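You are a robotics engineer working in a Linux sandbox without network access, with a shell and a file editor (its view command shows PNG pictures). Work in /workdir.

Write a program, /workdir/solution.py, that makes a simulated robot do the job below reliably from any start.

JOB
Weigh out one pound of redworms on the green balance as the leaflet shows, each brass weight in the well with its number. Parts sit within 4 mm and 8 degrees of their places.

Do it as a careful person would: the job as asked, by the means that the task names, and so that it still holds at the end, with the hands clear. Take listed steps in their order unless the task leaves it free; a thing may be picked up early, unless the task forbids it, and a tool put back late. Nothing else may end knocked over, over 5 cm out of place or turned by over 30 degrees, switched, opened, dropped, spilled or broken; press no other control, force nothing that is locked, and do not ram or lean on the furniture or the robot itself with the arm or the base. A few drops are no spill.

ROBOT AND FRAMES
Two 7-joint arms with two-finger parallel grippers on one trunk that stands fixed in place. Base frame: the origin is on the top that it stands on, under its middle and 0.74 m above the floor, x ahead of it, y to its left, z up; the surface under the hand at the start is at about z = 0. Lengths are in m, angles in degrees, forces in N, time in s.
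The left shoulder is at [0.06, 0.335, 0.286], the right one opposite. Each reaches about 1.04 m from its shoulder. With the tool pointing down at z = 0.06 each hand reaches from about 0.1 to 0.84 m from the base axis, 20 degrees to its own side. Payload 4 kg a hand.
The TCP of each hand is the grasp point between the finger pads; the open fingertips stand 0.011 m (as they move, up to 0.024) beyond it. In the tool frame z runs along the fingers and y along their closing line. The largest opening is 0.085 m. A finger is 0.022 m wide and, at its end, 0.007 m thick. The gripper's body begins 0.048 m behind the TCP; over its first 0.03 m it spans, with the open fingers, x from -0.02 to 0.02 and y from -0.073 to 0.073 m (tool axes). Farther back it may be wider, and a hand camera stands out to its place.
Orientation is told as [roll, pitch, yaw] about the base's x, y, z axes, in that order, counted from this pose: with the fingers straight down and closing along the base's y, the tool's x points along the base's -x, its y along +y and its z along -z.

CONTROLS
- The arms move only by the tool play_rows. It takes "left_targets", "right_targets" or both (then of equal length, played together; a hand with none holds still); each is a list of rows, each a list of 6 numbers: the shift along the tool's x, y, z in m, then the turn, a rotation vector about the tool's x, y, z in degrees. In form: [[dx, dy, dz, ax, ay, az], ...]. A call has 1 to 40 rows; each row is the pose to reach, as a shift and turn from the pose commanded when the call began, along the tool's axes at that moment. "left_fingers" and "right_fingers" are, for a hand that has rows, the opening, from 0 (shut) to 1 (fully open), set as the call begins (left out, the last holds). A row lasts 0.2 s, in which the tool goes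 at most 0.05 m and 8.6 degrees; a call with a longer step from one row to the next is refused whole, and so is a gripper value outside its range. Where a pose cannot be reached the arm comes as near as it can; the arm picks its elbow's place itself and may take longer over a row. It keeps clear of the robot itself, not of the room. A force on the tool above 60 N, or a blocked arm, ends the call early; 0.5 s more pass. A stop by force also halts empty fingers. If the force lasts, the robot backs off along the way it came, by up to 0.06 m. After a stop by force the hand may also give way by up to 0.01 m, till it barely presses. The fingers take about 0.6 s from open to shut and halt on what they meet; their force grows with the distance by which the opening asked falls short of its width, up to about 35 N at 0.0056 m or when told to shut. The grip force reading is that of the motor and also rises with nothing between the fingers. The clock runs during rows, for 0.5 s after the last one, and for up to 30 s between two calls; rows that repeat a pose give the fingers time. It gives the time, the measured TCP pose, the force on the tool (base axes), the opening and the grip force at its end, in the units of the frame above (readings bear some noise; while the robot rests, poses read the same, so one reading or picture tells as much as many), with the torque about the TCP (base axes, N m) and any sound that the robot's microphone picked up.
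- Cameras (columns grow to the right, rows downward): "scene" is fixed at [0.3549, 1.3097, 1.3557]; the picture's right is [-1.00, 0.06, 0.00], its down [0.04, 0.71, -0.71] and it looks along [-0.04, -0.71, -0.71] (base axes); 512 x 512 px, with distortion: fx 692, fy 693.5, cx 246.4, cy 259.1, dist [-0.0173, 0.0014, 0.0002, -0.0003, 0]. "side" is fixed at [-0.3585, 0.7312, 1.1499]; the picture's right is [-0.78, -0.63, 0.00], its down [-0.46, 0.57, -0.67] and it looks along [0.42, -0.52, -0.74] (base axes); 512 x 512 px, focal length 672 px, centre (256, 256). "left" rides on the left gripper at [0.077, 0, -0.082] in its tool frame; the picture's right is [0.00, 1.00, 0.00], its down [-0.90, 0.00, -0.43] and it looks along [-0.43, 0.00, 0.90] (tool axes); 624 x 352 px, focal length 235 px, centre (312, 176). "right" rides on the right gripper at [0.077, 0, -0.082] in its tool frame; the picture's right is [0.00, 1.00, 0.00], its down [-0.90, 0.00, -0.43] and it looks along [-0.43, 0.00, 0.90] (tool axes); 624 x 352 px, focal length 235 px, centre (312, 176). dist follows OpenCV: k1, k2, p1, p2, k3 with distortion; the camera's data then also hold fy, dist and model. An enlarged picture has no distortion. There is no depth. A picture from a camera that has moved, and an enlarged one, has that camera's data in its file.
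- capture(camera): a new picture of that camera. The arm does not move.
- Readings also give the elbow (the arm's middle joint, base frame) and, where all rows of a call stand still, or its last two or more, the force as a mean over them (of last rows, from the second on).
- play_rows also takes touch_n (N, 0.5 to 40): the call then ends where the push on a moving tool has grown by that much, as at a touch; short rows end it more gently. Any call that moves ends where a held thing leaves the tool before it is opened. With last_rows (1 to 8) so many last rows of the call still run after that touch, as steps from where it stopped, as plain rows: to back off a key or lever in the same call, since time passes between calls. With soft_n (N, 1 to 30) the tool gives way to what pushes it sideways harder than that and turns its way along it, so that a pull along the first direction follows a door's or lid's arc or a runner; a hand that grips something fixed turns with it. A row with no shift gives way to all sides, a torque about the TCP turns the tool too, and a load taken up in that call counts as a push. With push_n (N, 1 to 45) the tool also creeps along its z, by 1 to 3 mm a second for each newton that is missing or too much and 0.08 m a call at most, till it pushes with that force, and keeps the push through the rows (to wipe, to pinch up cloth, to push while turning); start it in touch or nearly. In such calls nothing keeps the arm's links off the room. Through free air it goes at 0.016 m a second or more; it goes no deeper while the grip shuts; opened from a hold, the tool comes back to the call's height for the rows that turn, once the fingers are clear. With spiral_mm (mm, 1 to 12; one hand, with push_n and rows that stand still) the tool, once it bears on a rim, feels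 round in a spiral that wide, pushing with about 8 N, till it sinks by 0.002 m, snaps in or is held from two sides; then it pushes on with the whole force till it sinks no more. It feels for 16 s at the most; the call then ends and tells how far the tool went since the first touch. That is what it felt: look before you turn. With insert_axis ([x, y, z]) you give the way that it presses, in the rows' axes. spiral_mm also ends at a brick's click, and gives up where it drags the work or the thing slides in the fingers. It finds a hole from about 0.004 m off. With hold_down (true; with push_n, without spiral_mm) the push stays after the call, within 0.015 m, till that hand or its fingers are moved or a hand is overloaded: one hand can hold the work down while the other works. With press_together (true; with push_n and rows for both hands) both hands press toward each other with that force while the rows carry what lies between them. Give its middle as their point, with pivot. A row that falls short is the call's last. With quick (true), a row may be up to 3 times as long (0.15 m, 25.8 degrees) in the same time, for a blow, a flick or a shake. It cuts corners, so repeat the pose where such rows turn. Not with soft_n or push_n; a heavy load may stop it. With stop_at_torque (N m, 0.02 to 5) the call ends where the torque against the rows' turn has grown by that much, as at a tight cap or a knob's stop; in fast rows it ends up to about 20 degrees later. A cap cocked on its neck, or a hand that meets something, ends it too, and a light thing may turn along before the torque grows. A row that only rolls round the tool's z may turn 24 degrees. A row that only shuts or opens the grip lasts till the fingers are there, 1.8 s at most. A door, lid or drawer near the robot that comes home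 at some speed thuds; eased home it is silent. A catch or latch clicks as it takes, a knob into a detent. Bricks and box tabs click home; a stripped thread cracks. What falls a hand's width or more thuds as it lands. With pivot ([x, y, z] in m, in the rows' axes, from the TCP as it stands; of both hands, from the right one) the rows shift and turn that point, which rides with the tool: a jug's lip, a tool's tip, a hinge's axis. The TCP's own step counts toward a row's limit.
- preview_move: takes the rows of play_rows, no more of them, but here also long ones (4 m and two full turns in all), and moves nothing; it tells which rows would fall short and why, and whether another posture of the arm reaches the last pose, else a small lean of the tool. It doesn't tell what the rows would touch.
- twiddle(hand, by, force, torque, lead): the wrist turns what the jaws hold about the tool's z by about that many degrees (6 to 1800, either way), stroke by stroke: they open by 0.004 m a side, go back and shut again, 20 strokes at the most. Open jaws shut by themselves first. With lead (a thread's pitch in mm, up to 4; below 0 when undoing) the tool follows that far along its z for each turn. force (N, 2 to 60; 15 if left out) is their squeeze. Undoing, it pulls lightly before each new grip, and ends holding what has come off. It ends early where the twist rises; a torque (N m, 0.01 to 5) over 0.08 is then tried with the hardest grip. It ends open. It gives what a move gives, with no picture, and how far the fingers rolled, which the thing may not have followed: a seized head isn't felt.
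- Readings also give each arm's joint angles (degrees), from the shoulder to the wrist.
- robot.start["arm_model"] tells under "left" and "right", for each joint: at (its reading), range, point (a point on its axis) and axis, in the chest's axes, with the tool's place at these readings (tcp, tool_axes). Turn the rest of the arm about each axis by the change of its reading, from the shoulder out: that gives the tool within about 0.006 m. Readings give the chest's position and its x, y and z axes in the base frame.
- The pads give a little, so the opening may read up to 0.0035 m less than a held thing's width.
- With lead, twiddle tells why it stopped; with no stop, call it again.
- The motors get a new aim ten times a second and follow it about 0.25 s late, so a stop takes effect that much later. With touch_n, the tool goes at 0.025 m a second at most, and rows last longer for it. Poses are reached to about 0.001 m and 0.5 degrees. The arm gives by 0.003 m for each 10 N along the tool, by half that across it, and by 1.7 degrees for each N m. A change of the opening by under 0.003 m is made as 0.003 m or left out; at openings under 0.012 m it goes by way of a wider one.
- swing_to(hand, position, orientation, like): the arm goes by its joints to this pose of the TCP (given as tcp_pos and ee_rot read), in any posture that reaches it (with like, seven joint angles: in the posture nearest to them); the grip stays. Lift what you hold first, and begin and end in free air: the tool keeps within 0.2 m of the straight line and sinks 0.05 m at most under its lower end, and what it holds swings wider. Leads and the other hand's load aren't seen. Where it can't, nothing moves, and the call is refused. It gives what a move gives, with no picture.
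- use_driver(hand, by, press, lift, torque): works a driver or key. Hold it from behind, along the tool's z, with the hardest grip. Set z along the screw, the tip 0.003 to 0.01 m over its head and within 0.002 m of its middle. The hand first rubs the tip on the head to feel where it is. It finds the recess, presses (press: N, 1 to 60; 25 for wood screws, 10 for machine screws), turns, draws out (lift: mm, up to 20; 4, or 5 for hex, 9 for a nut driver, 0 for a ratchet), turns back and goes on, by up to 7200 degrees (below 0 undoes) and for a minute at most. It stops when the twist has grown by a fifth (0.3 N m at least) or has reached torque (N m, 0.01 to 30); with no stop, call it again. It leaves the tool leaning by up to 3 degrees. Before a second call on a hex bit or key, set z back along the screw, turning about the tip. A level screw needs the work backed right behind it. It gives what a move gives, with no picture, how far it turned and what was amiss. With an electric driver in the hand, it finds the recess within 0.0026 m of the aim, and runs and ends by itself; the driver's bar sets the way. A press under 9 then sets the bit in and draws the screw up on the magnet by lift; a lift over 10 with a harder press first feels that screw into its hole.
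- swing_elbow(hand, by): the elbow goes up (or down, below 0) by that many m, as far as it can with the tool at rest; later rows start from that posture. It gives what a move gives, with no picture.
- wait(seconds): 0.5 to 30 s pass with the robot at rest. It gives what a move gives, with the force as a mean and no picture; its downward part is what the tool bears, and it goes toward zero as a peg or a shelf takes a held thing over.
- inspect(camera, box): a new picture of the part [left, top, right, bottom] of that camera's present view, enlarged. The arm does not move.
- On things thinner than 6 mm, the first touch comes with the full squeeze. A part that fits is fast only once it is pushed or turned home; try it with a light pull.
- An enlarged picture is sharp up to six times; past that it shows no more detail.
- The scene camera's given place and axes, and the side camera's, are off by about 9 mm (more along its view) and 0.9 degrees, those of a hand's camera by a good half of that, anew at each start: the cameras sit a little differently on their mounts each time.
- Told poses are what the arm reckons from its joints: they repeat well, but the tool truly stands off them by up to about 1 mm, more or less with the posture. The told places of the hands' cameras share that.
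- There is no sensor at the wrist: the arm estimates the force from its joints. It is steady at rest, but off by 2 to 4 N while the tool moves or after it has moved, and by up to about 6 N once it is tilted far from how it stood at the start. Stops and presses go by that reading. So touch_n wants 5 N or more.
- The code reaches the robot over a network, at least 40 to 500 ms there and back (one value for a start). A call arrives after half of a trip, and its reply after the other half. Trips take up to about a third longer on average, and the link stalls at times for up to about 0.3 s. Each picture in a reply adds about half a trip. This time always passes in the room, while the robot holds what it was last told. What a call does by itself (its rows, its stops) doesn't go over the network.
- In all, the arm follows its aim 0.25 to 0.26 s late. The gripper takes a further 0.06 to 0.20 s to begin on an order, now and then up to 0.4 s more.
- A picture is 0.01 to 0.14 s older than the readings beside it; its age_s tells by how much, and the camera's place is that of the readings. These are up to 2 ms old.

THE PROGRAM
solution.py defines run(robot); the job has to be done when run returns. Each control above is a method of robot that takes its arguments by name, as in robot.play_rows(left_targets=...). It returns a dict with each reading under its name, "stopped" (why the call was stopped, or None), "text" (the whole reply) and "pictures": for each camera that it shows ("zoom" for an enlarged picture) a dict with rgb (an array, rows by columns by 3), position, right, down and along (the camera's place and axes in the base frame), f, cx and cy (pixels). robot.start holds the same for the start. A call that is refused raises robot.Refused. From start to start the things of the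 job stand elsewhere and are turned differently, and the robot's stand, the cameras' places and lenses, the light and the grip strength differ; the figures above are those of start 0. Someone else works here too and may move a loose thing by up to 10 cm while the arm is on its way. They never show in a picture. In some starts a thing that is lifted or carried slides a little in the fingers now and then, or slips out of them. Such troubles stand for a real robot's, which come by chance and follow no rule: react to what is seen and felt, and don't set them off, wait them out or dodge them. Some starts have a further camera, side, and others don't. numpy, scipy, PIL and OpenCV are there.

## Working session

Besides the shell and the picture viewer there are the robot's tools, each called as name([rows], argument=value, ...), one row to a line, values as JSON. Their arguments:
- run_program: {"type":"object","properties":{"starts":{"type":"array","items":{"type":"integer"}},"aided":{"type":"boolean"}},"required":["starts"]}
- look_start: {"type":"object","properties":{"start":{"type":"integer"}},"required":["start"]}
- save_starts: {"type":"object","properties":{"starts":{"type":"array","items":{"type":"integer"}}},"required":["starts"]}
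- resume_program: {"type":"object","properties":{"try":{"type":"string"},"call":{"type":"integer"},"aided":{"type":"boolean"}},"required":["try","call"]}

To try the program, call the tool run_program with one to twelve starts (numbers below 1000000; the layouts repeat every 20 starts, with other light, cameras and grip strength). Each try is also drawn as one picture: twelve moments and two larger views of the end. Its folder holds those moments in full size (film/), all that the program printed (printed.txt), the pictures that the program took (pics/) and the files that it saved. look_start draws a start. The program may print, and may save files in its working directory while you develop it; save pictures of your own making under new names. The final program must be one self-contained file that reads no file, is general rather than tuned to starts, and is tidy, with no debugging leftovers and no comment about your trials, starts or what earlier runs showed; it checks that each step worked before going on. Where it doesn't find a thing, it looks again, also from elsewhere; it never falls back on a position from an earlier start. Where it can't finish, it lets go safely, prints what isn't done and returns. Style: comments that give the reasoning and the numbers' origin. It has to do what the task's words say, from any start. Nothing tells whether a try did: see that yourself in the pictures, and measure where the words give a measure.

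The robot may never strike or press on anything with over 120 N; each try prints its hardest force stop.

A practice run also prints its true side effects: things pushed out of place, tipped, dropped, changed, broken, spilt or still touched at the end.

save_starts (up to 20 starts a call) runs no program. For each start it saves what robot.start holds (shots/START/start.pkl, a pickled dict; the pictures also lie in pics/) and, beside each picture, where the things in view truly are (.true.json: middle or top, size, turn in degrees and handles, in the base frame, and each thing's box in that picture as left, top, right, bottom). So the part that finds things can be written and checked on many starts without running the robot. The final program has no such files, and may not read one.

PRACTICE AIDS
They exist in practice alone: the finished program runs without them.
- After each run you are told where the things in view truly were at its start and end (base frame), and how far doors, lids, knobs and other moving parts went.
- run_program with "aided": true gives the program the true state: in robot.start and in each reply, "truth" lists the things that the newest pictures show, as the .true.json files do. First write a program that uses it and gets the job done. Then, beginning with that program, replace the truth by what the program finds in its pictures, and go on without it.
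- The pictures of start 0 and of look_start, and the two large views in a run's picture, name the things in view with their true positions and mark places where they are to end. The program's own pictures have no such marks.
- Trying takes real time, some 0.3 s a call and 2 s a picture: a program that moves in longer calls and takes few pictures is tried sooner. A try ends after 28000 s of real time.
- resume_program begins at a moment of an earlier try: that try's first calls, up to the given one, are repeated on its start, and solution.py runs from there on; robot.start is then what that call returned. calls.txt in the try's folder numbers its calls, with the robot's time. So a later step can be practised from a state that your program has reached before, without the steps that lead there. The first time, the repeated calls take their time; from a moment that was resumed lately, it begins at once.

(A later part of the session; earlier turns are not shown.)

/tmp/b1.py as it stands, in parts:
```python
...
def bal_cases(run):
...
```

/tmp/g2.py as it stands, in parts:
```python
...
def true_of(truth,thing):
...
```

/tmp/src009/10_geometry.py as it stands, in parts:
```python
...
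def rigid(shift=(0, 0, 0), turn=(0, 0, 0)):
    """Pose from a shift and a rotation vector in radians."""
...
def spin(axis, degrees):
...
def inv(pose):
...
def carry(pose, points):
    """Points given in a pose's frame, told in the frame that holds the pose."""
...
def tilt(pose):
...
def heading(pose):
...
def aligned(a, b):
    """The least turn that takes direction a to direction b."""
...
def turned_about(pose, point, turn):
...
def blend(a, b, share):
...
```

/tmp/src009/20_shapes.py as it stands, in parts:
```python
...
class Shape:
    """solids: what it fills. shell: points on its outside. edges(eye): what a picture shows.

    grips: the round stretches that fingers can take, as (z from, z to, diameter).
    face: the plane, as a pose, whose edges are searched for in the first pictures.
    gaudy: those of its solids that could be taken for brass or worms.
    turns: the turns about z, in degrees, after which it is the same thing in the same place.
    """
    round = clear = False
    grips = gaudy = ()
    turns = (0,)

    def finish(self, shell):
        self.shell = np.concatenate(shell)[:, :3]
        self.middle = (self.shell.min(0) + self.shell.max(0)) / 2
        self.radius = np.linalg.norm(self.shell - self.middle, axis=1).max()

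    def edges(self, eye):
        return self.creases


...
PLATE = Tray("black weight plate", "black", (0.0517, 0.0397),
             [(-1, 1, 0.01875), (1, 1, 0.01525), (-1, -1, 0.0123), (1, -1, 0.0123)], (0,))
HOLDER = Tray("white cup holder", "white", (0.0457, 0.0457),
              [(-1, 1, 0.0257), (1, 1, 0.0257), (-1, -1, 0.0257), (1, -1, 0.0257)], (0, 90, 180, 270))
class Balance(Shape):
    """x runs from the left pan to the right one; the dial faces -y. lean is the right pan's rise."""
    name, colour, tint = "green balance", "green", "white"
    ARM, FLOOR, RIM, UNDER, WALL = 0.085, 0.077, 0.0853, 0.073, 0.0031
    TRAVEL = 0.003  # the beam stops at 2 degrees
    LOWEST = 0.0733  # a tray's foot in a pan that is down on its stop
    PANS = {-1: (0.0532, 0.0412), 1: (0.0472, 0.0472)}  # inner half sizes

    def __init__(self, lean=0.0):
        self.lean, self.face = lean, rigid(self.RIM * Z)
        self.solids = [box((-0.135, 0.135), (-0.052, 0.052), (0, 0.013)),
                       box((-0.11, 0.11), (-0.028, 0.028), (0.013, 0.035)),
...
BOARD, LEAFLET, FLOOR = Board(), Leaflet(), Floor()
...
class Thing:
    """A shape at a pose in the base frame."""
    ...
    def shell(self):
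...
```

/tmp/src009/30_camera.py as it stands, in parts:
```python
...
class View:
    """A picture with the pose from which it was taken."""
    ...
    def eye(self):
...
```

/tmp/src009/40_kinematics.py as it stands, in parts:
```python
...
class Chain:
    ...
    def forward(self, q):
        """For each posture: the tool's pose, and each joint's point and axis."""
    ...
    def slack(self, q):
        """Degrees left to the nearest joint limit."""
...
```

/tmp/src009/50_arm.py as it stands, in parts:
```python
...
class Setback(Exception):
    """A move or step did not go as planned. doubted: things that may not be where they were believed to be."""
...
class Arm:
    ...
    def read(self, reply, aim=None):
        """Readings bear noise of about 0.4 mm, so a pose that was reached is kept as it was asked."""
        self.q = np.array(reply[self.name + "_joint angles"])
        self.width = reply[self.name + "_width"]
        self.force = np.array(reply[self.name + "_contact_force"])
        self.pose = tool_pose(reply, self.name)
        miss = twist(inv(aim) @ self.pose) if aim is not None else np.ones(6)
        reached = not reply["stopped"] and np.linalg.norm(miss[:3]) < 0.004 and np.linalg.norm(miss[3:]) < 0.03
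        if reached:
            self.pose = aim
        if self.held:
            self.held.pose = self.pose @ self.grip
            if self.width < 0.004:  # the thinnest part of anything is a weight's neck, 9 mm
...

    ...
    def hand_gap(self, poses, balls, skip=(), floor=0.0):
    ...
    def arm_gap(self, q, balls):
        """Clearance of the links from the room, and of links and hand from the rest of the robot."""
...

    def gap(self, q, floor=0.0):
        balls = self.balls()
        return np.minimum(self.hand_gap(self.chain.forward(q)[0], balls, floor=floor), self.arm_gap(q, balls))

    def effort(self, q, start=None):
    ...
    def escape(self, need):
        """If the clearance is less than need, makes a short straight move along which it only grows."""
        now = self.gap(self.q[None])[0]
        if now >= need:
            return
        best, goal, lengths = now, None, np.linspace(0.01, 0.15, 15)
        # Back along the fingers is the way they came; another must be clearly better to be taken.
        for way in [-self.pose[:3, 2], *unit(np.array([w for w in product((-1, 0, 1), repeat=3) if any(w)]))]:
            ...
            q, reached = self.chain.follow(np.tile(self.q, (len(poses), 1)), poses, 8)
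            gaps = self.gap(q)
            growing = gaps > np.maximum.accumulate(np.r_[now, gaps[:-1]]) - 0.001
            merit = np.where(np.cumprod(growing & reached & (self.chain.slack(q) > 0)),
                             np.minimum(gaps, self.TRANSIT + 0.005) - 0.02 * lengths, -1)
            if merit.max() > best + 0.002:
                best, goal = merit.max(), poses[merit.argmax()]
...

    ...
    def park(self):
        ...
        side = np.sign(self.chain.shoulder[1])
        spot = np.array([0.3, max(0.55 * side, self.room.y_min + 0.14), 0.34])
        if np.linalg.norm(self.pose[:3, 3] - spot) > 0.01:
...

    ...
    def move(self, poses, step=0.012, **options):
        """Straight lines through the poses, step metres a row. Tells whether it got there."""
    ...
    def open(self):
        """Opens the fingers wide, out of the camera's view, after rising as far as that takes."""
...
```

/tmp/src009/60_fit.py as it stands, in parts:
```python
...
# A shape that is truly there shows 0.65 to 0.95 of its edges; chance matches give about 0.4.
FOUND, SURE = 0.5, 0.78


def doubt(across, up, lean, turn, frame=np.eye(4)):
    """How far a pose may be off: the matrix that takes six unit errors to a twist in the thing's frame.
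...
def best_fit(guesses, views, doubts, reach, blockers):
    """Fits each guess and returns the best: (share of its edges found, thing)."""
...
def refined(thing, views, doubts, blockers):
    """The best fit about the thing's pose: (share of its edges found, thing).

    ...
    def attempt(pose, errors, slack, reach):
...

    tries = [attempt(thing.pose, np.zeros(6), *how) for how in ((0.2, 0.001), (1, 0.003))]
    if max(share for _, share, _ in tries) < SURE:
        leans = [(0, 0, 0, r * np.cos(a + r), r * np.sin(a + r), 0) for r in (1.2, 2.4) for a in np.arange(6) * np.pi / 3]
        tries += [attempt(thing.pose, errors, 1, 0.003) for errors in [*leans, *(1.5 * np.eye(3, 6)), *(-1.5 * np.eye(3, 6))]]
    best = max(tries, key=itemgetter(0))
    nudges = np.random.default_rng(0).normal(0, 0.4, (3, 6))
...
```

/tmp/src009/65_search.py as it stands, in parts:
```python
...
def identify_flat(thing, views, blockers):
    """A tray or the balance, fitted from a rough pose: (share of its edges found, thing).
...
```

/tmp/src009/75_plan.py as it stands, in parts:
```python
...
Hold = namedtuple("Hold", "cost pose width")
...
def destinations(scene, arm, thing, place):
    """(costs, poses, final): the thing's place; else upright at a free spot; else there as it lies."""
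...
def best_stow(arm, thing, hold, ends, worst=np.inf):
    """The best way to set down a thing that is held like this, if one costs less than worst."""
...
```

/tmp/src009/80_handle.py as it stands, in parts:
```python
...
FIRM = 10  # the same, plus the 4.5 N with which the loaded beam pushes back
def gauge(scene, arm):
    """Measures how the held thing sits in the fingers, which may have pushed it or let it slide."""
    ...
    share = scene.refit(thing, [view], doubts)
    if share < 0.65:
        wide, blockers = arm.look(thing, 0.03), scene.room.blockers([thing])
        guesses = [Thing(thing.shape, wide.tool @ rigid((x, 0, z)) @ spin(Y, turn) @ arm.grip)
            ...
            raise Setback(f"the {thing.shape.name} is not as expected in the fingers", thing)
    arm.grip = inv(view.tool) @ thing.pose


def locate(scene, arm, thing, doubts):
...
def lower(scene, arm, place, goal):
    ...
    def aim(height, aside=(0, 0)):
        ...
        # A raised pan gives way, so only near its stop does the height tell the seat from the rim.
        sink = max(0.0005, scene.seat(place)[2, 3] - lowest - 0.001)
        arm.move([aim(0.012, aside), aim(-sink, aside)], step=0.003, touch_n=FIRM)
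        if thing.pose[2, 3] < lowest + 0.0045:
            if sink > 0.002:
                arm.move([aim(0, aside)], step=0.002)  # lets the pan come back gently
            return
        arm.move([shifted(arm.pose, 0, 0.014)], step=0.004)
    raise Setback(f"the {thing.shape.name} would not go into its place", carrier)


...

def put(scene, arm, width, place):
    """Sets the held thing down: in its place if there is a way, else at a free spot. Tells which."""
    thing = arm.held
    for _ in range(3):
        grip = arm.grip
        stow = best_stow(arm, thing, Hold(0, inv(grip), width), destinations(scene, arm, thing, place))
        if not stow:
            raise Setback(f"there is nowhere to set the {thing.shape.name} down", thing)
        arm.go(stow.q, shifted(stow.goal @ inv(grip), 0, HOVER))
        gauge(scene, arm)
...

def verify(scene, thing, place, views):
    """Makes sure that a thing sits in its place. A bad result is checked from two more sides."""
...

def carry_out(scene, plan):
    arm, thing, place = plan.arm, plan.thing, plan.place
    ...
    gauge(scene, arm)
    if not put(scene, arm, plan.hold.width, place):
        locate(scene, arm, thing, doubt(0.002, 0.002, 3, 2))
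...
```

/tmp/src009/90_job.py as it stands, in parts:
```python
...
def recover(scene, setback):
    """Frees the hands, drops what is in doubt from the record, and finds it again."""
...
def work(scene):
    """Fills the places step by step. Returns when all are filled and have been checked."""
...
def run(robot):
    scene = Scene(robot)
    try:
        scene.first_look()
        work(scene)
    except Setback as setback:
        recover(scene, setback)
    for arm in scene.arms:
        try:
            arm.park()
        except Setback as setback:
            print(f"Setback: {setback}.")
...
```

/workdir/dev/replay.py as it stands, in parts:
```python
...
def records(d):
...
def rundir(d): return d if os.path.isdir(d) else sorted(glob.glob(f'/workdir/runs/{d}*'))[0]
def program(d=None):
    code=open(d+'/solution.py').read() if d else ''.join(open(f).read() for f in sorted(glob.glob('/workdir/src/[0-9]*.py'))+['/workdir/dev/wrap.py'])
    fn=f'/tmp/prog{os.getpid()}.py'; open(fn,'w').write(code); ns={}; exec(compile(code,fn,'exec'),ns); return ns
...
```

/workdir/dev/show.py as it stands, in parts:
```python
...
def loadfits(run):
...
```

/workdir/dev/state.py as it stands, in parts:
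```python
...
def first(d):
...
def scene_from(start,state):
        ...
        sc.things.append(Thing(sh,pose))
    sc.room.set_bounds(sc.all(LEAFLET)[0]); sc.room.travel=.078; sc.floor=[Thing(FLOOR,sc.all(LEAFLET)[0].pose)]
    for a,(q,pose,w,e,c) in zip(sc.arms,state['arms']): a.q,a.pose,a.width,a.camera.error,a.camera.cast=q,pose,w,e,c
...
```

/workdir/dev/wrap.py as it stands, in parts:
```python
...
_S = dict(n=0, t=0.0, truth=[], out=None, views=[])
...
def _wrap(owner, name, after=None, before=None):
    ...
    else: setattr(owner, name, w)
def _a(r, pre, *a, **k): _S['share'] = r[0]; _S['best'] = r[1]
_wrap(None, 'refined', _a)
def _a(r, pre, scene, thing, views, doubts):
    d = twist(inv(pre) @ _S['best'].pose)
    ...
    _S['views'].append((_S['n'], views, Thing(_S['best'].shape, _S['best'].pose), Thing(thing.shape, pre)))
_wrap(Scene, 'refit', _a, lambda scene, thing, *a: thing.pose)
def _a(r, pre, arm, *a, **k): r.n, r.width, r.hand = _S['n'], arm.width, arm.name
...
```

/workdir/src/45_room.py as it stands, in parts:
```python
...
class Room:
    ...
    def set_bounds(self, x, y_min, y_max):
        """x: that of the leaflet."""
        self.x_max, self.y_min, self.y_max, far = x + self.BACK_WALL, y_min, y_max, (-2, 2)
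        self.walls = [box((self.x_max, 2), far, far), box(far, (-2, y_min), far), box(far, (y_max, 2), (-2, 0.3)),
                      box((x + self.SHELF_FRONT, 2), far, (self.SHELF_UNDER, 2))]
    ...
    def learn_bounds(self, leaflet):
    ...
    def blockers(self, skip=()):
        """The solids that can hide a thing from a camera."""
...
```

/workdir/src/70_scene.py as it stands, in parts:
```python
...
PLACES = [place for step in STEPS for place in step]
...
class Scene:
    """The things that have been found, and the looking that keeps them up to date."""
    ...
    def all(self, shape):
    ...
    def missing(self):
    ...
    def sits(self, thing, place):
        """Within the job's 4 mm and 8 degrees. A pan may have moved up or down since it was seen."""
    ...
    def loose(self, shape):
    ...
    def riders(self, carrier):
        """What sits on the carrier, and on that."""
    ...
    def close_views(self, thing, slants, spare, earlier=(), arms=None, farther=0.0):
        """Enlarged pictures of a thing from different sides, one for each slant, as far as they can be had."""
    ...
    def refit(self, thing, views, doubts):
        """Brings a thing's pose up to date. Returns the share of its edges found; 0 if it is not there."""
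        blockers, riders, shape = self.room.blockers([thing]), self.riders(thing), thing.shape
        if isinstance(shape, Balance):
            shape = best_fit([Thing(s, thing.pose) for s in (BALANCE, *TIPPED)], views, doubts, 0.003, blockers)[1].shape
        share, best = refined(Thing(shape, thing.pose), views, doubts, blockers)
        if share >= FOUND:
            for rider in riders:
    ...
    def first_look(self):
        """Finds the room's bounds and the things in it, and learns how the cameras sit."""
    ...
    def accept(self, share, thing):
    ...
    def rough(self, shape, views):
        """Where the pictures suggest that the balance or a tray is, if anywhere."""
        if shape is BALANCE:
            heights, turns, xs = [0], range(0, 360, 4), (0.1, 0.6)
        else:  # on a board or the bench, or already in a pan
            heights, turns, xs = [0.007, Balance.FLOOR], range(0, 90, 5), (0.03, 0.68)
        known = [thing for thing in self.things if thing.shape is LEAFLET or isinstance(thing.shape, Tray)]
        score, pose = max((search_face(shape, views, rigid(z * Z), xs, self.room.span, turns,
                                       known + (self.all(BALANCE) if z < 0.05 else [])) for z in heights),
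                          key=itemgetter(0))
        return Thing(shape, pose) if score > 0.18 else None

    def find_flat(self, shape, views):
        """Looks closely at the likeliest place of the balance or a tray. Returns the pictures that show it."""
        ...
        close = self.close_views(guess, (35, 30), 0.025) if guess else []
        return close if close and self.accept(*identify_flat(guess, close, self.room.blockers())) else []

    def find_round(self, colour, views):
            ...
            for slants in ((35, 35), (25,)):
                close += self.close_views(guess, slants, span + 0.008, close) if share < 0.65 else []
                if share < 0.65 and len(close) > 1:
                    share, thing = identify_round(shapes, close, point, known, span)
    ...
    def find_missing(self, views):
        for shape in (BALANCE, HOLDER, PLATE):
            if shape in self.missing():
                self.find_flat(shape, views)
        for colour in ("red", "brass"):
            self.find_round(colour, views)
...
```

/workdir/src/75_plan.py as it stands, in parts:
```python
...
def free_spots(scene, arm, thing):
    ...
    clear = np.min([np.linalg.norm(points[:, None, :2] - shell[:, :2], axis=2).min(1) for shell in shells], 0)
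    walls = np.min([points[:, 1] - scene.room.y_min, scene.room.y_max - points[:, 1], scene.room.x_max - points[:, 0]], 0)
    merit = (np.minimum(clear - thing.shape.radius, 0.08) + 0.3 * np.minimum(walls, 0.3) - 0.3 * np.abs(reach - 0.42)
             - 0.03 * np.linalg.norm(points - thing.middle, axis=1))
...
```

```bash
cd /workdir; cat > dev/ed.py <<'E'
def sub(f,a,b,n=1):
    f='/workdir/'+f; s=open(f).read(); assert s.count(a)==n,(f,a,s.count(a)); open(f,'w').write(s.replace(a,b))
E
python3 - <<'E'
import sys; sys.path.insert(0,'dev')
from ed import sub
sub('src/45_room.py','''        self.x_max, self.y_min, self.y_max, far = x + self.BACK_WALL, y_min, y_max, (-2, 2)
''','''        self.x_max, self.span, far = x + self.BACK_WALL, (y_min, y_max), (-2, 2)
''')
sub('src/50_arm.py','self.room.y_min + 0.14','self.room.span[0] + 0.14')
sub('src/75_plan.py','''    walls = np.min([points[:, 1] - scene.room.y_min, scene.room.y_max - points[:, 1], scene.room.x_max - points[:, 0]], 0)
''','''    walls = np.minimum(np.abs(points[:, 1:2] - scene.room.span).min(1), scene.room.x_max - points[:, 0])
''')
sub('dev/state.py',"sc.room.set_bounds(sc.all(LEAFLET)[0])","sc.room.learn_bounds(sc.all(LEAFLET)[0])")
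# escape: neither the hand's nor the links' clearance may shrink
sub('src/50_arm.py','''    def gap(self, q, floor=0.0):
        balls = self.balls()
        return np.minimum(self.hand_gap(self.chain.forward(q)[0], balls, floor=floor), self.arm_gap(q, balls))
''','''    def gaps(self, q, floor=0.0):
        balls = self.balls()
        return np.array([self.hand_gap(self.chain.forward(q)[0], balls, floor=floor), self.arm_gap(q, balls)])

    def gap(self, q, floor=0.0):
        return self.gaps(q, floor).min(0)
''')
sub('src/50_arm.py','''        now = self.gap(self.q[None])[0]
        if now >= need:
            return
        best, goal, lengths = now, None, np.linspace(0.01, 0.15, 15)
''','''        now = self.gaps(self.q[None])
        if now.min() >= need:
            return
        best, goal, lengths = now.min(), None, np.linspace(0.01, 0.15, 15)
''')
sub('src/50_arm.py','''            gaps = self.gap(q)
            growing = gaps > np.maximum.accumulate(np.r_[now, gaps[:-1]]) - 0.001
            merit = np.where(np.cumprod(growing & reached & (self.chain.slack(q) > 0)),
                             np.minimum(gaps, self.TRANSIT + 0.005) - 0.02 * lengths, -1)
''','''            gaps = self.gaps(q)
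            # Hand and links each keep what clearance they have won, up to the need.
            growing = (gaps > np.minimum(np.maximum.accumulate(np.c_[now, gaps[:, :-1]], 1), need) - 0.001).all(0)
            merit = np.where(np.cumprod(growing & reached & (self.chain.slack(q) > 0)),
                             np.minimum(gaps.min(0), self.TRANSIT + 0.005) - 0.02 * lengths, -1)
''')
sub('src/50_arm.py','''        """Readings bear noise of about 0.4 mm, so a pose that was reached is kept as it was asked."""''',
'''        """Rows count from the commanded pose, so that is kept unless the arm stopped or fell far short.

        The measured pose bears 0.4 mm of noise, and gives by 3 mm under 10 N.
        """''')
sub('src/50_arm.py','np.linalg.norm(miss[:3]) < 0.004 and np.linalg.norm(miss[3:]) < 0.03','np.linalg.norm(miss[:3]) < 0.007 and np.linalg.norm(miss[3:]) < 0.05')

# refined: restarts on a grid; the balance always gets them
sub('src/60_fit.py','''FOUND, SURE = 0.5, 0.78
''','''FOUND, CLEAR = 0.5, 0.65
''')
sub('src/60_fit.py','''    if max(share for _, share, _ in tries) < SURE:
        leans = [(0, 0, 0, r * np.cos(a + r), r * np.sin(a + r), 0) for r in (1.2, 2.4) for a in np.arange(6) * np.pi / 3]
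        tries += [attempt(thing.pose, errors, 1, 0.003) for errors in [*leans, *(1.5 * np.eye(3, 6)), *(-1.5 * np.eye(3, 6))]]
''','''    if max(share for _, share, _ in tries) < thing.shape.sure:
        leans = [(0, 0, 0, r * np.cos(a + r), r * np.sin(a + r), 0) for r in (1.2, 2.4) for a in np.arange(6) * np.pi / 3]
        shifts = [(x, y, 0, 0, 0, 0) for x, y in product((-1.5, 0, 1.5), repeat=2)] + [(0, 0, z, 0, 0, 0) for z in (-1.5, 1.5)]
        tries += [attempt(thing.pose, errors, 1, 0.003) for errors in leans * (not thing.shape.level) + shifts]
''')
sub('src/20_shapes.py','''    turns: the turns about z, in degrees, after which it is the same thing in the same place.
    """
    round = clear = False
    grips = gaudy = ()
    turns = (0,)
''','''    turns: the turns about z, in degrees, after which it is the same thing in the same place.
    sure: a fit that finds this share of the edges needs no second try.
    """
    round = clear = level = False
    grips = gaudy = ()
    turns, sure = (0,), 0.78
''')
sub('src/20_shapes.py','''    name, colour, tint = "green balance", "green", "white"
''','''    name, colour, tint, level = "green balance", "green", "white", True
    sure = 1  # a pan's rim shows as three lines side by side, and a fit that is one line off finds most of them
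''')
sub('src/70_scene.py','''        blockers, riders, shape = self.room.blockers([thing]), self.riders(thing), thing.shape
        if isinstance(shape, Balance):
            shape = best_fit([Thing(s, thing.pose) for s in (BALANCE, *TIPPED)], views, doubts, 0.003, blockers)[1].shape
        share, best = refined(Thing(shape, thing.pose), views, doubts, blockers)
''','''        blockers, riders = self.room.blockers([thing]), self.riders(thing)
        shapes = (BALANCE, *TIPPED) if isinstance(thing.shape, Balance) else [thing.shape]
        share, best = max((refined(Thing(shape, thing.pose), views, doubts, blockers) for shape in shapes), key=itemgetter(0))
''')
sub('dev/wrap.py',"def _a(r, pre, *a, **k): _S['share'] = r[0]; _S['best'] = r[1]","def _a(r, pre, *a, **k):\n    if _S.get('fresh', True) or r[0] > _S['share']: _S['share'] = r[0]; _S['best'] = r[1]\n    _S['fresh'] = False")
sub('dev/wrap.py',"_wrap(Scene, 'refit', _a, lambda scene, thing, *a: thing.pose)","_wrap(Scene, 'refit', _a, lambda scene, thing, *a: (_S.update(fresh=True), thing.pose)[1])")
E
cat > /tmp/b3.py <<'E'
import sys; sys.path.insert(0,'/workdir/dev'); sys.path.insert(0,'/tmp')
from b1 import *
import time
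rng=np.random.default_rng(0)
for run in sorted(glob.glob('runs/009_start*'))[int(sys.argv[1])::2]:
    try: C=bal_cases(run)
    except Exception as e: continue
    for n,v,sc,pose,pre in C:
        b=sc.all(BALANCE)[0]; res=[]; t=time.time()
        for k in range(5):
            a=k*1.3; b.pose=rigid((k>0)*np.array([.0025*np.cos(a),.0025*np.sin(a),rng.normal()*.0007]))@pre
            sh=sc.refit(b,[v],doubt(0.002,0.001,0,1)); res.append(f'{sh:.2f} {b.shape.lean*1e3:2.0f} {np.round((b.pose-pre)[:3,3]*1e3,1)}')
        print(run[9:],n,' | '.join(res),f'{(time.time()-t)/5:.1f}s',flush=True)
E
(OMP_NUM_THREADS=1 python3 /tmp/b3.py 0 > /tmp/o1.txt 2>&1 &  OMP_NUM_THREADS=1 python3 /tmp/b3.py 1 > /tmp/o2.txt 2>&1; wait); cat /tmp/o1.txt /tmp/o2.txt
```

```text
start0 102 0.87  0 [1.  0.1 0.5] | 0.87  0 [1.  0.1 0.5] | 0.87  0 [1.  0.1 0.5] | 0.87  0 [1.  0.1 0.5] | 0.88  0 [1.1 0.1 0.5] 2.3s
start0 128 0.85  3 [-2.  -0.6 -0.2] | 0.85  0 [-2.1 -0.6  2.5] | 0.85  0 [-2.1 -0.5  2.5] | 0.85  0 [-2.2 -0.7  2.1] | 0.85  0 [-2.2 -0.8  2.1] 1.9s
start10 103 0.79  0 [-0.3 -0.2  0.6] | 0.79  0 [-0.3 -0.2  0.5] | 0.79  0 [-0.3 -0.2  0.4] | 0.79  0 [-0.2 -0.3  0.8] | 0.79  0 [-0.3 -0.2  0.5] 2.2s
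start10 129 0.83  0 [0.7 0.4 3. ] | 0.84  0 [0.7 0.4 3.2] | 0.84  0 [0.7 0.4 3.2] | 0.84  0 [0.8 0.4 3.2] | 0.84  0 [0.7 0.3 2.9] 1.5s
start12 101 0.84  0 [-0.8 -0.9  0.3] | 0.84  0 [-0.8 -0.9  0.2] | 0.83  0 [-0.8 -0.9  0.1] | 0.83  0 [-0.8 -0.9  0.2] | 0.84  0 [-0.8 -0.9  0.2] 1.6s
start12 127 0.87  3 [1.7 0.8 0. ] | 0.87  3 [ 1.7  0.8 -0.1] | 0.87  3 [ 1.7  0.8 -0.1] | 0.86  3 [1.7 0.9 0.1] | 0.87  3 [ 1.7  0.8 -0.1] 1.9s
start2 94 0.88  0 [ 0.2 -0.3 -0.3] | 0.88  0 [ 0.2 -0.3 -0.3] | 0.88  0 [ 0.2 -0.3 -0.3] | 0.88  0 [ 0.2 -0.4 -0.4] | 0.88  0 [ 0.2 -0.4 -0.4] 2.0s
start2 119 0.81  3 [-0.2  0.1  0.1] | 0.84  3 [-0.4  0.8  1.4] | 0.82  3 [-0.4  0.5  0.8] | 0.83  3 [-0.3  0.6  1.3] | 0.83  3 [-0.4  0.6  1.3] 1.6s
start5 97 0.89  0 [-0.   0.3  0.2] | 0.89  0 [-0.   0.3  0.2] | 0.89  0 [-0.   0.3  0.2] | 0.89  0 [-0.   0.3  0.2] | 0.89  0 [-0.   0.3  0.2] 1.9s
start5 124 0.83  3 [ 0.5 -1.2  0.4] | 0.83  3 [ 0.5 -1.3  0.5] | 0.83  3 [ 0.5 -1.3  0.4] | 0.83  3 [ 0.5 -1.3  0.4] | 0.83  3 [ 0.6 -1.5  0.7] 2.1s
start8 94 0.83  0 [ 0.3 -1.3  1.1] | 0.83  0 [ 0.3 -1.4  1.1] | 0.83  0 [ 0.3 -1.4  1.1] | 0.83  0 [ 0.3 -1.3  1.2] | 0.83  0 [ 0.3 -1.3  1.2] 2.2s
start8 119 0.81  3 [-0.5  2.1 -0.8] | 0.82  3 [-0.5  2.1 -0.9] | 0.81  3 [-0.5  2.1 -0.8] | 0.81  3 [-0.5  2.1 -0.8] | 0.81  3 [-0.5  2.1 -0.8] 1.6s
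start1 102 0.89  0 [0.6 0.2 0.2] | 0.89  0 [0.7 0.2 0.3] | 0.88  0 [0.5 0.2 0.2] | 0.88  0 [0.7 0.2 0.3] | 0.89  0 [0.6 0.2 0.2] 2.3s
start1 126 0.82  3 [-0.7 -0.6  0.7] | 0.82  3 [-0.7 -0.6  0.7] | 0.83  3 [-0.7 -0.6  0.7] | 0.83  3 [-0.7 -0.6  0.7] | 0.82  3 [-0.7 -0.6  0.6] 1.7s
start11 96 0.85  0 [-1.2  1.7  1.6] | 0.85  0 [-1.3  1.7  1.6] | 0.85  0 [-1.3  1.7  1.6] | 0.85  0 [-1.3  1.7  1.6] | 0.85  0 [-1.3  1.7  1.6] 1.9s
start11 119 0.85  3 [ 2.1 -1.3  1.5] | 0.82  3 [ 2.1 -1.3  1.3] | 0.82  3 [ 2.1 -1.2  1.5] | 0.82  3 [ 2.1 -1.3  1.2] | 0.83  3 [ 2.1 -1.3  1.3] 1.7s
start3 103 0.83  0 [ 0.3 -0.3  0.5] | 0.83  0 [ 0.3 -0.3  0.4] | 0.83  0 [ 0.4 -0.3  0.3] | 0.84  0 [ 0.3 -0.3  0.5] | 0.83  0 [ 0.3 -0.3  0.4] 1.9s
start3 132 0.83  0 [-0.5  0.7  2.5] | 0.83  0 [-0.6  0.7  2.4] | 0.82  0 [-0.6  0.7  2.5] | 0.82  3 [-0.3  0.5 -0. ] | 0.83  0 [-0.6  0.7  2.6] 1.8s
start6 97 0.84  0 [ 0.2 -0.5  0.1] | 0.84  0 [ 0.2 -0.5 -0. ] | 0.84  0 [ 0.2 -0.5 -0. ] | 0.84  0 [ 0.2 -0.5  0.1] | 0.84  0 [ 0.2 -0.6  0.1] 2.1s
start6 128 0.82  3 [-0.7  0.7  1.1] | 0.83  3 [-0.8  0.7  1.1] | 0.83  3 [-0.8  0.7  1.1] | 0.83  3 [-0.8  0.7  1.1] | 0.83  3 [-0.8  0.7  1.1] 1.7s
start9 102 0.90  0 [-0.3 -0.2 -0.3] | 0.90  0 [-0.3 -0.3 -0.4] | 0.90  0 [-0.3 -0.2 -0.3] | 0.90  0 [-0.3 -0.3 -0.4] | 0.90  0 [-0.3 -0.3 -0.4] 2.1s
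start9 128 0.83  3 [ 1.2 -0.1  0.7] | 0.83  3 [1.2 0.2 1. ] | 0.83  3 [ 1.2 -0.1  0.7] | 0.83  3 [ 1.2 -0.1  0.7] | 0.83  3 [ 1.2 -0.1  0.7] 2.0s
```

```bash
cd /workdir; python3 - <<'E'
import sys; sys.path.insert(0,'dev')
from ed import sub
sub('src/80_handle.py','''    if share < 0.65:
        wide,''','''    if share < CLEAR:
        wide,''')
sub('src/80_handle.py','''    arm.grip = inv(view.tool) @ thing.pose

''','''    measured = inv(view.tool) @ thing.pose
    # Reflections in a cup's wall put its fit off by about 1 mm, so half of a small change is believed.
    small = thing.shape.clear and np.linalg.norm((measured - arm.grip)[:3, 3]) < 0.004
    arm.grip = blend(arm.grip, measured, 0.5 if small else 1)
    thing.pose = view.tool @ arm.grip

''')
sub('src/80_handle.py','''        arm.move([aim(0.012, aside), aim(-sink, aside)], step=0.003, touch_n=FIRM)
        if thing.pose[2, 3] < lowest + 0.0045:
            if sink > 0.002:
''','''        arm.move([aim(0.012, aside), aim(-sink, aside)], step=0.003, touch_n=FIRM)
        # On a rim it may swivel in the fingers instead of stopping the arm: the foot's highest point tells.
        lag = arm.lag
        gauge(scene, arm)
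        arm.lag = lag  # that picture was taken while the arm gave
        if carry(thing.pose, thing.shape.foot)[:, 2].max() < lowest + 0.005:
            if sink > 0.002:
''')
sub('src/20_shapes.py','''        self.radius = np.linalg.norm(self.shell - self.middle, axis=1).max()
''','''        self.radius = np.linalg.norm(self.shell - self.middle, axis=1).max()
        self.foot = self.shell[self.shell[:, 2] == 0]
''')
sub('src/80_handle.py','''def put(scene, arm, width, place):
    """Sets the held thing down: in its place if there is a way, else at a free spot. Tells which."""
    thing = arm.held
    for _ in range(3):
        grip = arm.grip
        stow = best_stow(arm, thing, Hold(0, inv(grip), width), destinations(scene, arm, thing, place))
        if not stow:
            raise Setback(f"there is nowhere to set the {thing.shape.name} down", thing)
''','''def put(scene, plan):
    """Sets the held thing down: in its place if there is a way, else at a free spot. Tells which."""
    arm, thing, place, width, stow = plan.arm, plan.thing, plan.place, plan.hold.width, plan.stow
    for _ in range(3):  # it may slide in the fingers on the way, and then the way is chosen anew
        grip = arm.grip
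        stow = best_stow(arm, thing, Hold(0, inv(grip), width), destinations(scene, arm, thing, place)) or stow
''')
sub('src/80_handle.py','put(scene, arm, plan.hold.width, place)','put(scene, plan)')
s=open('src/80_handle.py').read()
a=s.index('def verify('); b=s.index('def carry_out(')
s=s[:a]+'''def perches(shape):
    """Poses, told from the seat, in which one side of the foot rests on the rim, 8 mm up."""
    for turn, over in product(range(0, 360, 45), (0.003, 0.007)):
        half = carry(spin(Z, -turn), shape.foot)[:, 0].max()
        lean = turned_about(np.eye(4), -half * X, spin(Y, -np.degrees(np.arctan2(0.008, 2 * half - over))))
        yield spin(Z, turn) @ rigid(over * X) @ lean @ spin(Z, -turn)


def verify(scene, thing, place, views):
    """Makes sure that a thing sits in its place. A bad or faint result earns pictures from two more sides."""
    shape = thing.shape
    doubts = doubt(0.0015, 0.002, 3, 0) if shape.round else doubt(0.0015, 0.004, 1, 1.5)
    seat = scene.seat(place) @ spin(Z, heading(inv(scene.seat(place)) @ thing.pose))
    for enough in (CLEAR, FOUND):
        if shape.round:
            thing.pose = seat
        share = scene.refit(thing, views, doubts)
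        rival, perched = best_fit([Thing(shape, seat @ pose) for pose in perches(shape)], views, doubts, 0.002,
                                  scene.room.blockers([thing]))
        if rival > max(share + 0.03, FOUND):
            share, thing.pose = rival, perched.pose
        if share >= enough and scene.sits(thing, place):
            thing.pose = thing.pose @ aligned(Z, thing.pose[2, :3])  # what sits in its place stands level
            return
        if enough == CLEAR:
            views = views + scene.close_views(thing, (35, 35), 0.015, views)
    raise Setback(f"the {shape.name} does not sit right", *([] if share else [thing]))


'''+s[b:]
open('src/80_handle.py','w').write(s)
sub('src/70_scene.py','if share < 0.65 else []','if share < CLEAR else []')
sub('src/70_scene.py','if share < 0.65 and','if share < CLEAR and')
E
cat > /tmp/v1.py <<'E'
# offline test of the verify fits on recorded views
import sys; sys.path.insert(0,'/workdir/dev'); sys.path.insert(0,'/tmp')
from g2 import *
import time
for run in sorted(glob.glob('runs/009_start*'))[int(sys.argv[1])::2]:
    fits,view,F=loadfits(run); st=first(run)
    if not F['states']: continue
    out=[]
    for n,views,shape,pose,pre in fits:
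        if pre is None or shape is BALANCE or pose[2,3]<0.07 or pose[2,3]>0.101 or views[0]['width']<0.08: continue
        later=[s for s in F['states'] if s['n']>=n] or F['states'][-1:]
        sc=scene_from(st,later[0]); V=[view(v) for v in views]
        thing=min(sc.all(shape),key=lambda t:np.linalg.norm(t.pose[:3,3]-pose[:3,3]))
        if np.linalg.norm(thing.pose[:3,3]-pose[:3,3])>.02: thing=min(sc.loose(shape) or [thing],key=lambda t:t.pose[2,3])
        doubts = doubt(0.0015, 0.002, 3, 0) if shape.round else doubt(0.0015, 0.004, 1, 1.5)
        thing.pose=pre; t=time.time(); share=sc.refit(thing,V,doubts); seat=pre if shape.round else thing.pose
        rival,per=best_fit([Thing(shape,seat@p) for p in perches(shape)],V,doubts,.002,sc.room.blockers([thing]))
        tt=true_of(V[-1].truth,thing)['tilt']
        if tt>1 or tilt(per.pose)>(3 if shape.round else 1.5) and rival>share-.08 or share<.68: print(run[9:],n,len(V),shape.name[:6],f'share {share:.2f} tilt {tilt(thing.pose):.1f} rival {rival:.2f} tilt {tilt(per.pose):.1f} true {tt} {time.time()-t:.1f}s',flush=True)
        out.append(share)
    print(run,len(out),'checked')
E
(OMP_NUM_THREADS=1 python3 /tmp/v1.py 0 > /tmp/o1.txt 2>&1 &  OMP_NUM_THREADS=1 python3 /tmp/v1.py 1 > /tmp/o2.txt 2>&1; wait); cat /tmp/o1.txt /tmp/o2.txt
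```

```text
runs/009_start0 28 checked
start10 323 1 cup of share 0.62 tilt 2.2 rival 0.72 tilt 10.8 true 11 1.5s
start10 435 2 cup of share 0.89 tilt 10.6 rival 0.89 tilt 10.7 true 11 1.1s
start10 440 2 cup of share 0.59 tilt 3.9 rival 0.72 tilt 10.3 true 11 3.0s
runs/009_start10 29 checked
runs/009_start12 28 checked
runs/009_start2 28 checked
runs/009_start5 28 checked
start8 443 1 cup of share 0.54 tilt 1.3 rival 0.45 tilt 14.8 true 0 1.5s
runs/009_start8 28 checked
runs/009_start1 28 checked
runs/009_start11 1 checked
start3 404 1 white  share 0.70 tilt 0.2 rival 0.66 tilt 2.3 true 0 1.7s
runs/009_start3 28 checked
runs/009_start6 29 checked
runs/009_start9 28 checked
```

```bash
cd /workdir; python3 - <<'E'
import sys; sys.path.insert(0,'dev')
from ed import sub
sub('src/80_handle.py','sink = max(0.0005, scene.seat(place)[2, 3] - lowest - 0.001)','sink = max(0.0005, scene.seat(place)[2, 3] - lowest - 0.0005)')
sub('src/70_scene.py','''        if shape is BALANCE:
            heights, turns, xs = [0], range(0, 360, 4), (0.1, 0.6)
''','''        if shape is BALANCE:
            # A tray hides its pan, but then it tells where the balance is.
            under = [Thing(BALANCE, rigid(tray.pose[:3, 3] * [1, 1, 0]) @ spin(Z, heading(tray.pose) + turn) @ rigid(-x * X))
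                     for tray in self.all(PLATE) + self.all(HOLDER) if tray.pose[2, 3] > 0.06
                     for x, turn in product((-Balance.ARM, Balance.ARM), range(0, 360, 90))]
            if under:
                return best_fit(under, views, doubt(0.004, 0.001, 0, 2), 0.004, self.room.blockers())[1]
            heights, turns, xs = [0], range(0, 360, 4), (0.1, 0.6)
''')
sub('src/70_scene.py','''        for shape in (BALANCE, HOLDER, PLATE):
            if shape in self.missing():
                self.find_flat(shape, views)
        for colour''','''        for shape in (HOLDER, PLATE, BALANCE):
            if shape in self.missing():
                self.find_flat(shape, views)
        for colour''')
sub('src/70_scene.py','''        return close if close and self.accept(*identify_flat(guess, close, self.room.blockers())) else []
''','''        if not close or not self.accept(*identify_flat(guess, close, self.room.blockers())):
            return []
        for place in PLACES:  # things that stand close together in a tray are best found by their places
            if place.carrier is shape is not BALANCE and place.shape in self.missing():
                rider = Thing(place.shape, self.seat(place))
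                if self.refit(rider, close, doubt(0.001, 0.001, 1, 0)) >= CLEAR:
                    self.things.append(rider)
        return close
''')
sub('src/90_job.py','''    scene = Scene(robot)
    try:
        scene.first_look()
        work(scene)
    except Setback as setback:
        recover(scene, setback)
''','''    scene = Scene(robot)
    for _ in range(3):
        try:
            scene.first_look()
        except Setback as setback:
            recover(scene, setback)
        else:
            work(scene)
            break
''')
E
cat > /tmp/r1.py <<'E'
# re-finding the balance under trays, and riders by their seats, on recorded views
import sys; sys.path.insert(0,'/workdir/dev'); sys.path.insert(0,'/tmp')
from g2 import *
run='009_start11'; fits,view,F=loadfits(run); st=first(run); L=records(rundir(run)); sc=scene_from(st,F['states'][-1])
cams={a.name:a.camera for a in sc.arms}
def V(ns): return [View(cams[L[n][1]['camera']],list(L[n][2]['pictures'].values())[0],.085) for n in ns if L[n][0] in('capture','inspect')]
b=sc.all(BALANCE)[0]; sc.things.remove(b)
for name,ns in (('local',range(153,163)),('survey',range(179,190)),('survey2',range(195,221))):
    vs=V(ns); g=sc.rough(BALANCE,vs); print(name,len(vs),g.middle,heading(g.pose),'| was',b.middle,heading(b.pose))
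# seats
for run in sorted(glob.glob('runs/009_start*')):
    fits,view,F=loadfits(run); st=first(run)
    if not F['states']: continue
    for shape in (PLATE,HOLDER):
      for which in (0,-1):
        f=[f for f in fits if f[2] is shape and len(f[1])==2][which:][:1]
        if not f: continue
        n,views,_,pose,_=f[0]; sc=scene_from(st,F['states'][0]); sc.things[:]=[t for t in sc.things if not t.shape.round]; sc.all(shape)[0].pose=pose; vs=[view(v) for v in views]; o=[]
        for place in PLACES:
            if place.carrier is shape:
                r=Thing(place.shape,sc.seat(place)); sh=refined(r,vs,doubt(.001,.001,1,0),sc.room.blockers())[0]; o.append(round(float(sh),2))
                if sh>=CLEAR: sc.things.append(r)
        print(run[9:],shape.name[:5],'empty' if which==0 else 'last',n,o,flush=True)
E
OMP_NUM_THREADS=1 python3 /tmp/r1.py
```

```text
local 3 [0.385 0.065 0.071] -175.4527314493529 | was [0.386 0.063 0.068] -175.7593374479572
survey 3 [0.387 0.061 0.071] -175.86184864377614 | was [0.386 0.063 0.068] -175.7593374479572
survey2 10 [0.387 0.063 0.07 ] -175.67255009542697 | was [0.386 0.063 0.068] -175.7593374479572
start0 black empty 61 [0.42, 0.38, 0.5, 0.51]
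start0 black last 355 [0.72, 0.78, 0.77, 0.79]
start0 white empty 55 [0.11, 0.1, 0.1, 0.14]
start0 white last 366 [0.78, 0.79, 0.77, 0.87]
start1 black empty 61 [0.41, 0.32, 0.48, 0.49]
start1 black last 352 [0.78, 0.82, 0.81, 0.78]
start1 white empty 55 [0.15, 0.19, 0.25, 0.28]
start1 white last 357 [0.85, 0.87, 0.84, 0.81]
start10 black empty 62 [0.21, 0.27, 0.33, 0.31]
start10 black last 429 [0.75, 0.78, 0.81, 0.82]
start10 white empty 54 [0.12, 0.18, 0.18, 0.24]
start10 white last 435 [0.83, 0.87, 0.85, 0.84]
start11 black empty 58 [0.44, 0.48, 0.47, 0.51]
start11 black last 178 [0.39, 0.42, 0.42, 0.48]
start11 white empty 53 [0.14, 0.15, 0.17, 0.19]
start11 white last 172 [0.22, 0.2, 0.23, 0.24]
start12 black empty 59 [0.26, 0.36, 0.38, 0.39]
start12 black last 517 [0.77, 0.8, 0.74, 0.75]
start12 white empty 54 [0.16, 0.11, 0.21, 0.13]
start12 white last 523 [0.8, 0.86, 0.79, 0.79]
start2 black empty 55 [0.42, 0.48, 0.46, 0.46]
start2 black last 400 [0.77, 0.76, 0.76, 0.72]
start2 white empty 50 [0.19, 0.25, 0.18, 0.12]
start2 white last 409 [0.79, 0.85, 0.85, 0.9]
start3 black empty 59 [0.38, 0.4, 0.48, 0.44]
start3 black last 409 [0.78, 0.74, 0.75, 0.74]
start3 white empty 54 [0.07, 0.14, 0.2, 0.09]
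start3 white last 414 [0.81, 0.83, 0.77, 0.81]
start5 black empty 55 [0.31, 0.33, 0.48, 0.39]
start5 black last 395 [0.78, 0.78, 0.81, 0.8]
start5 white empty 49 [0.13, 0.23, 0.18, 0.13]
start5 white last 402 [0.78, 0.84, 0.78, 0.81]
start6 black empty 60 [0.34, 0.3, 0.4, 0.35]
start6 black last 397 [0.78, 0.76, 0.71, 0.77]
start6 white empty 54 [0.11, 0.15, 0.16, 0.27]
start6 white last 401 [0.79, 0.77, 0.8, 0.82]
start8 black empty 57 [0.39, 0.43, 0.44, 0.36]
start8 black last 451 [0.77, 0.81, 0.76, 0.82]
start8 white empty 51 [0.17, 0.18, 0.2, 0.24]
start8 white last 459 [0.82, 0.86, 0.78, 0.86]
start9 black empty 63 [0.36, 0.34, 0.42, 0.41]
start9 black last 379 [0.79, 0.79, 0.78, 0.79]
start9 white empty 56 [0.09, 0.14, 0.18, 0.24]
start9 white last 388 [0.8, 0.8, 0.82, 0.79]
```

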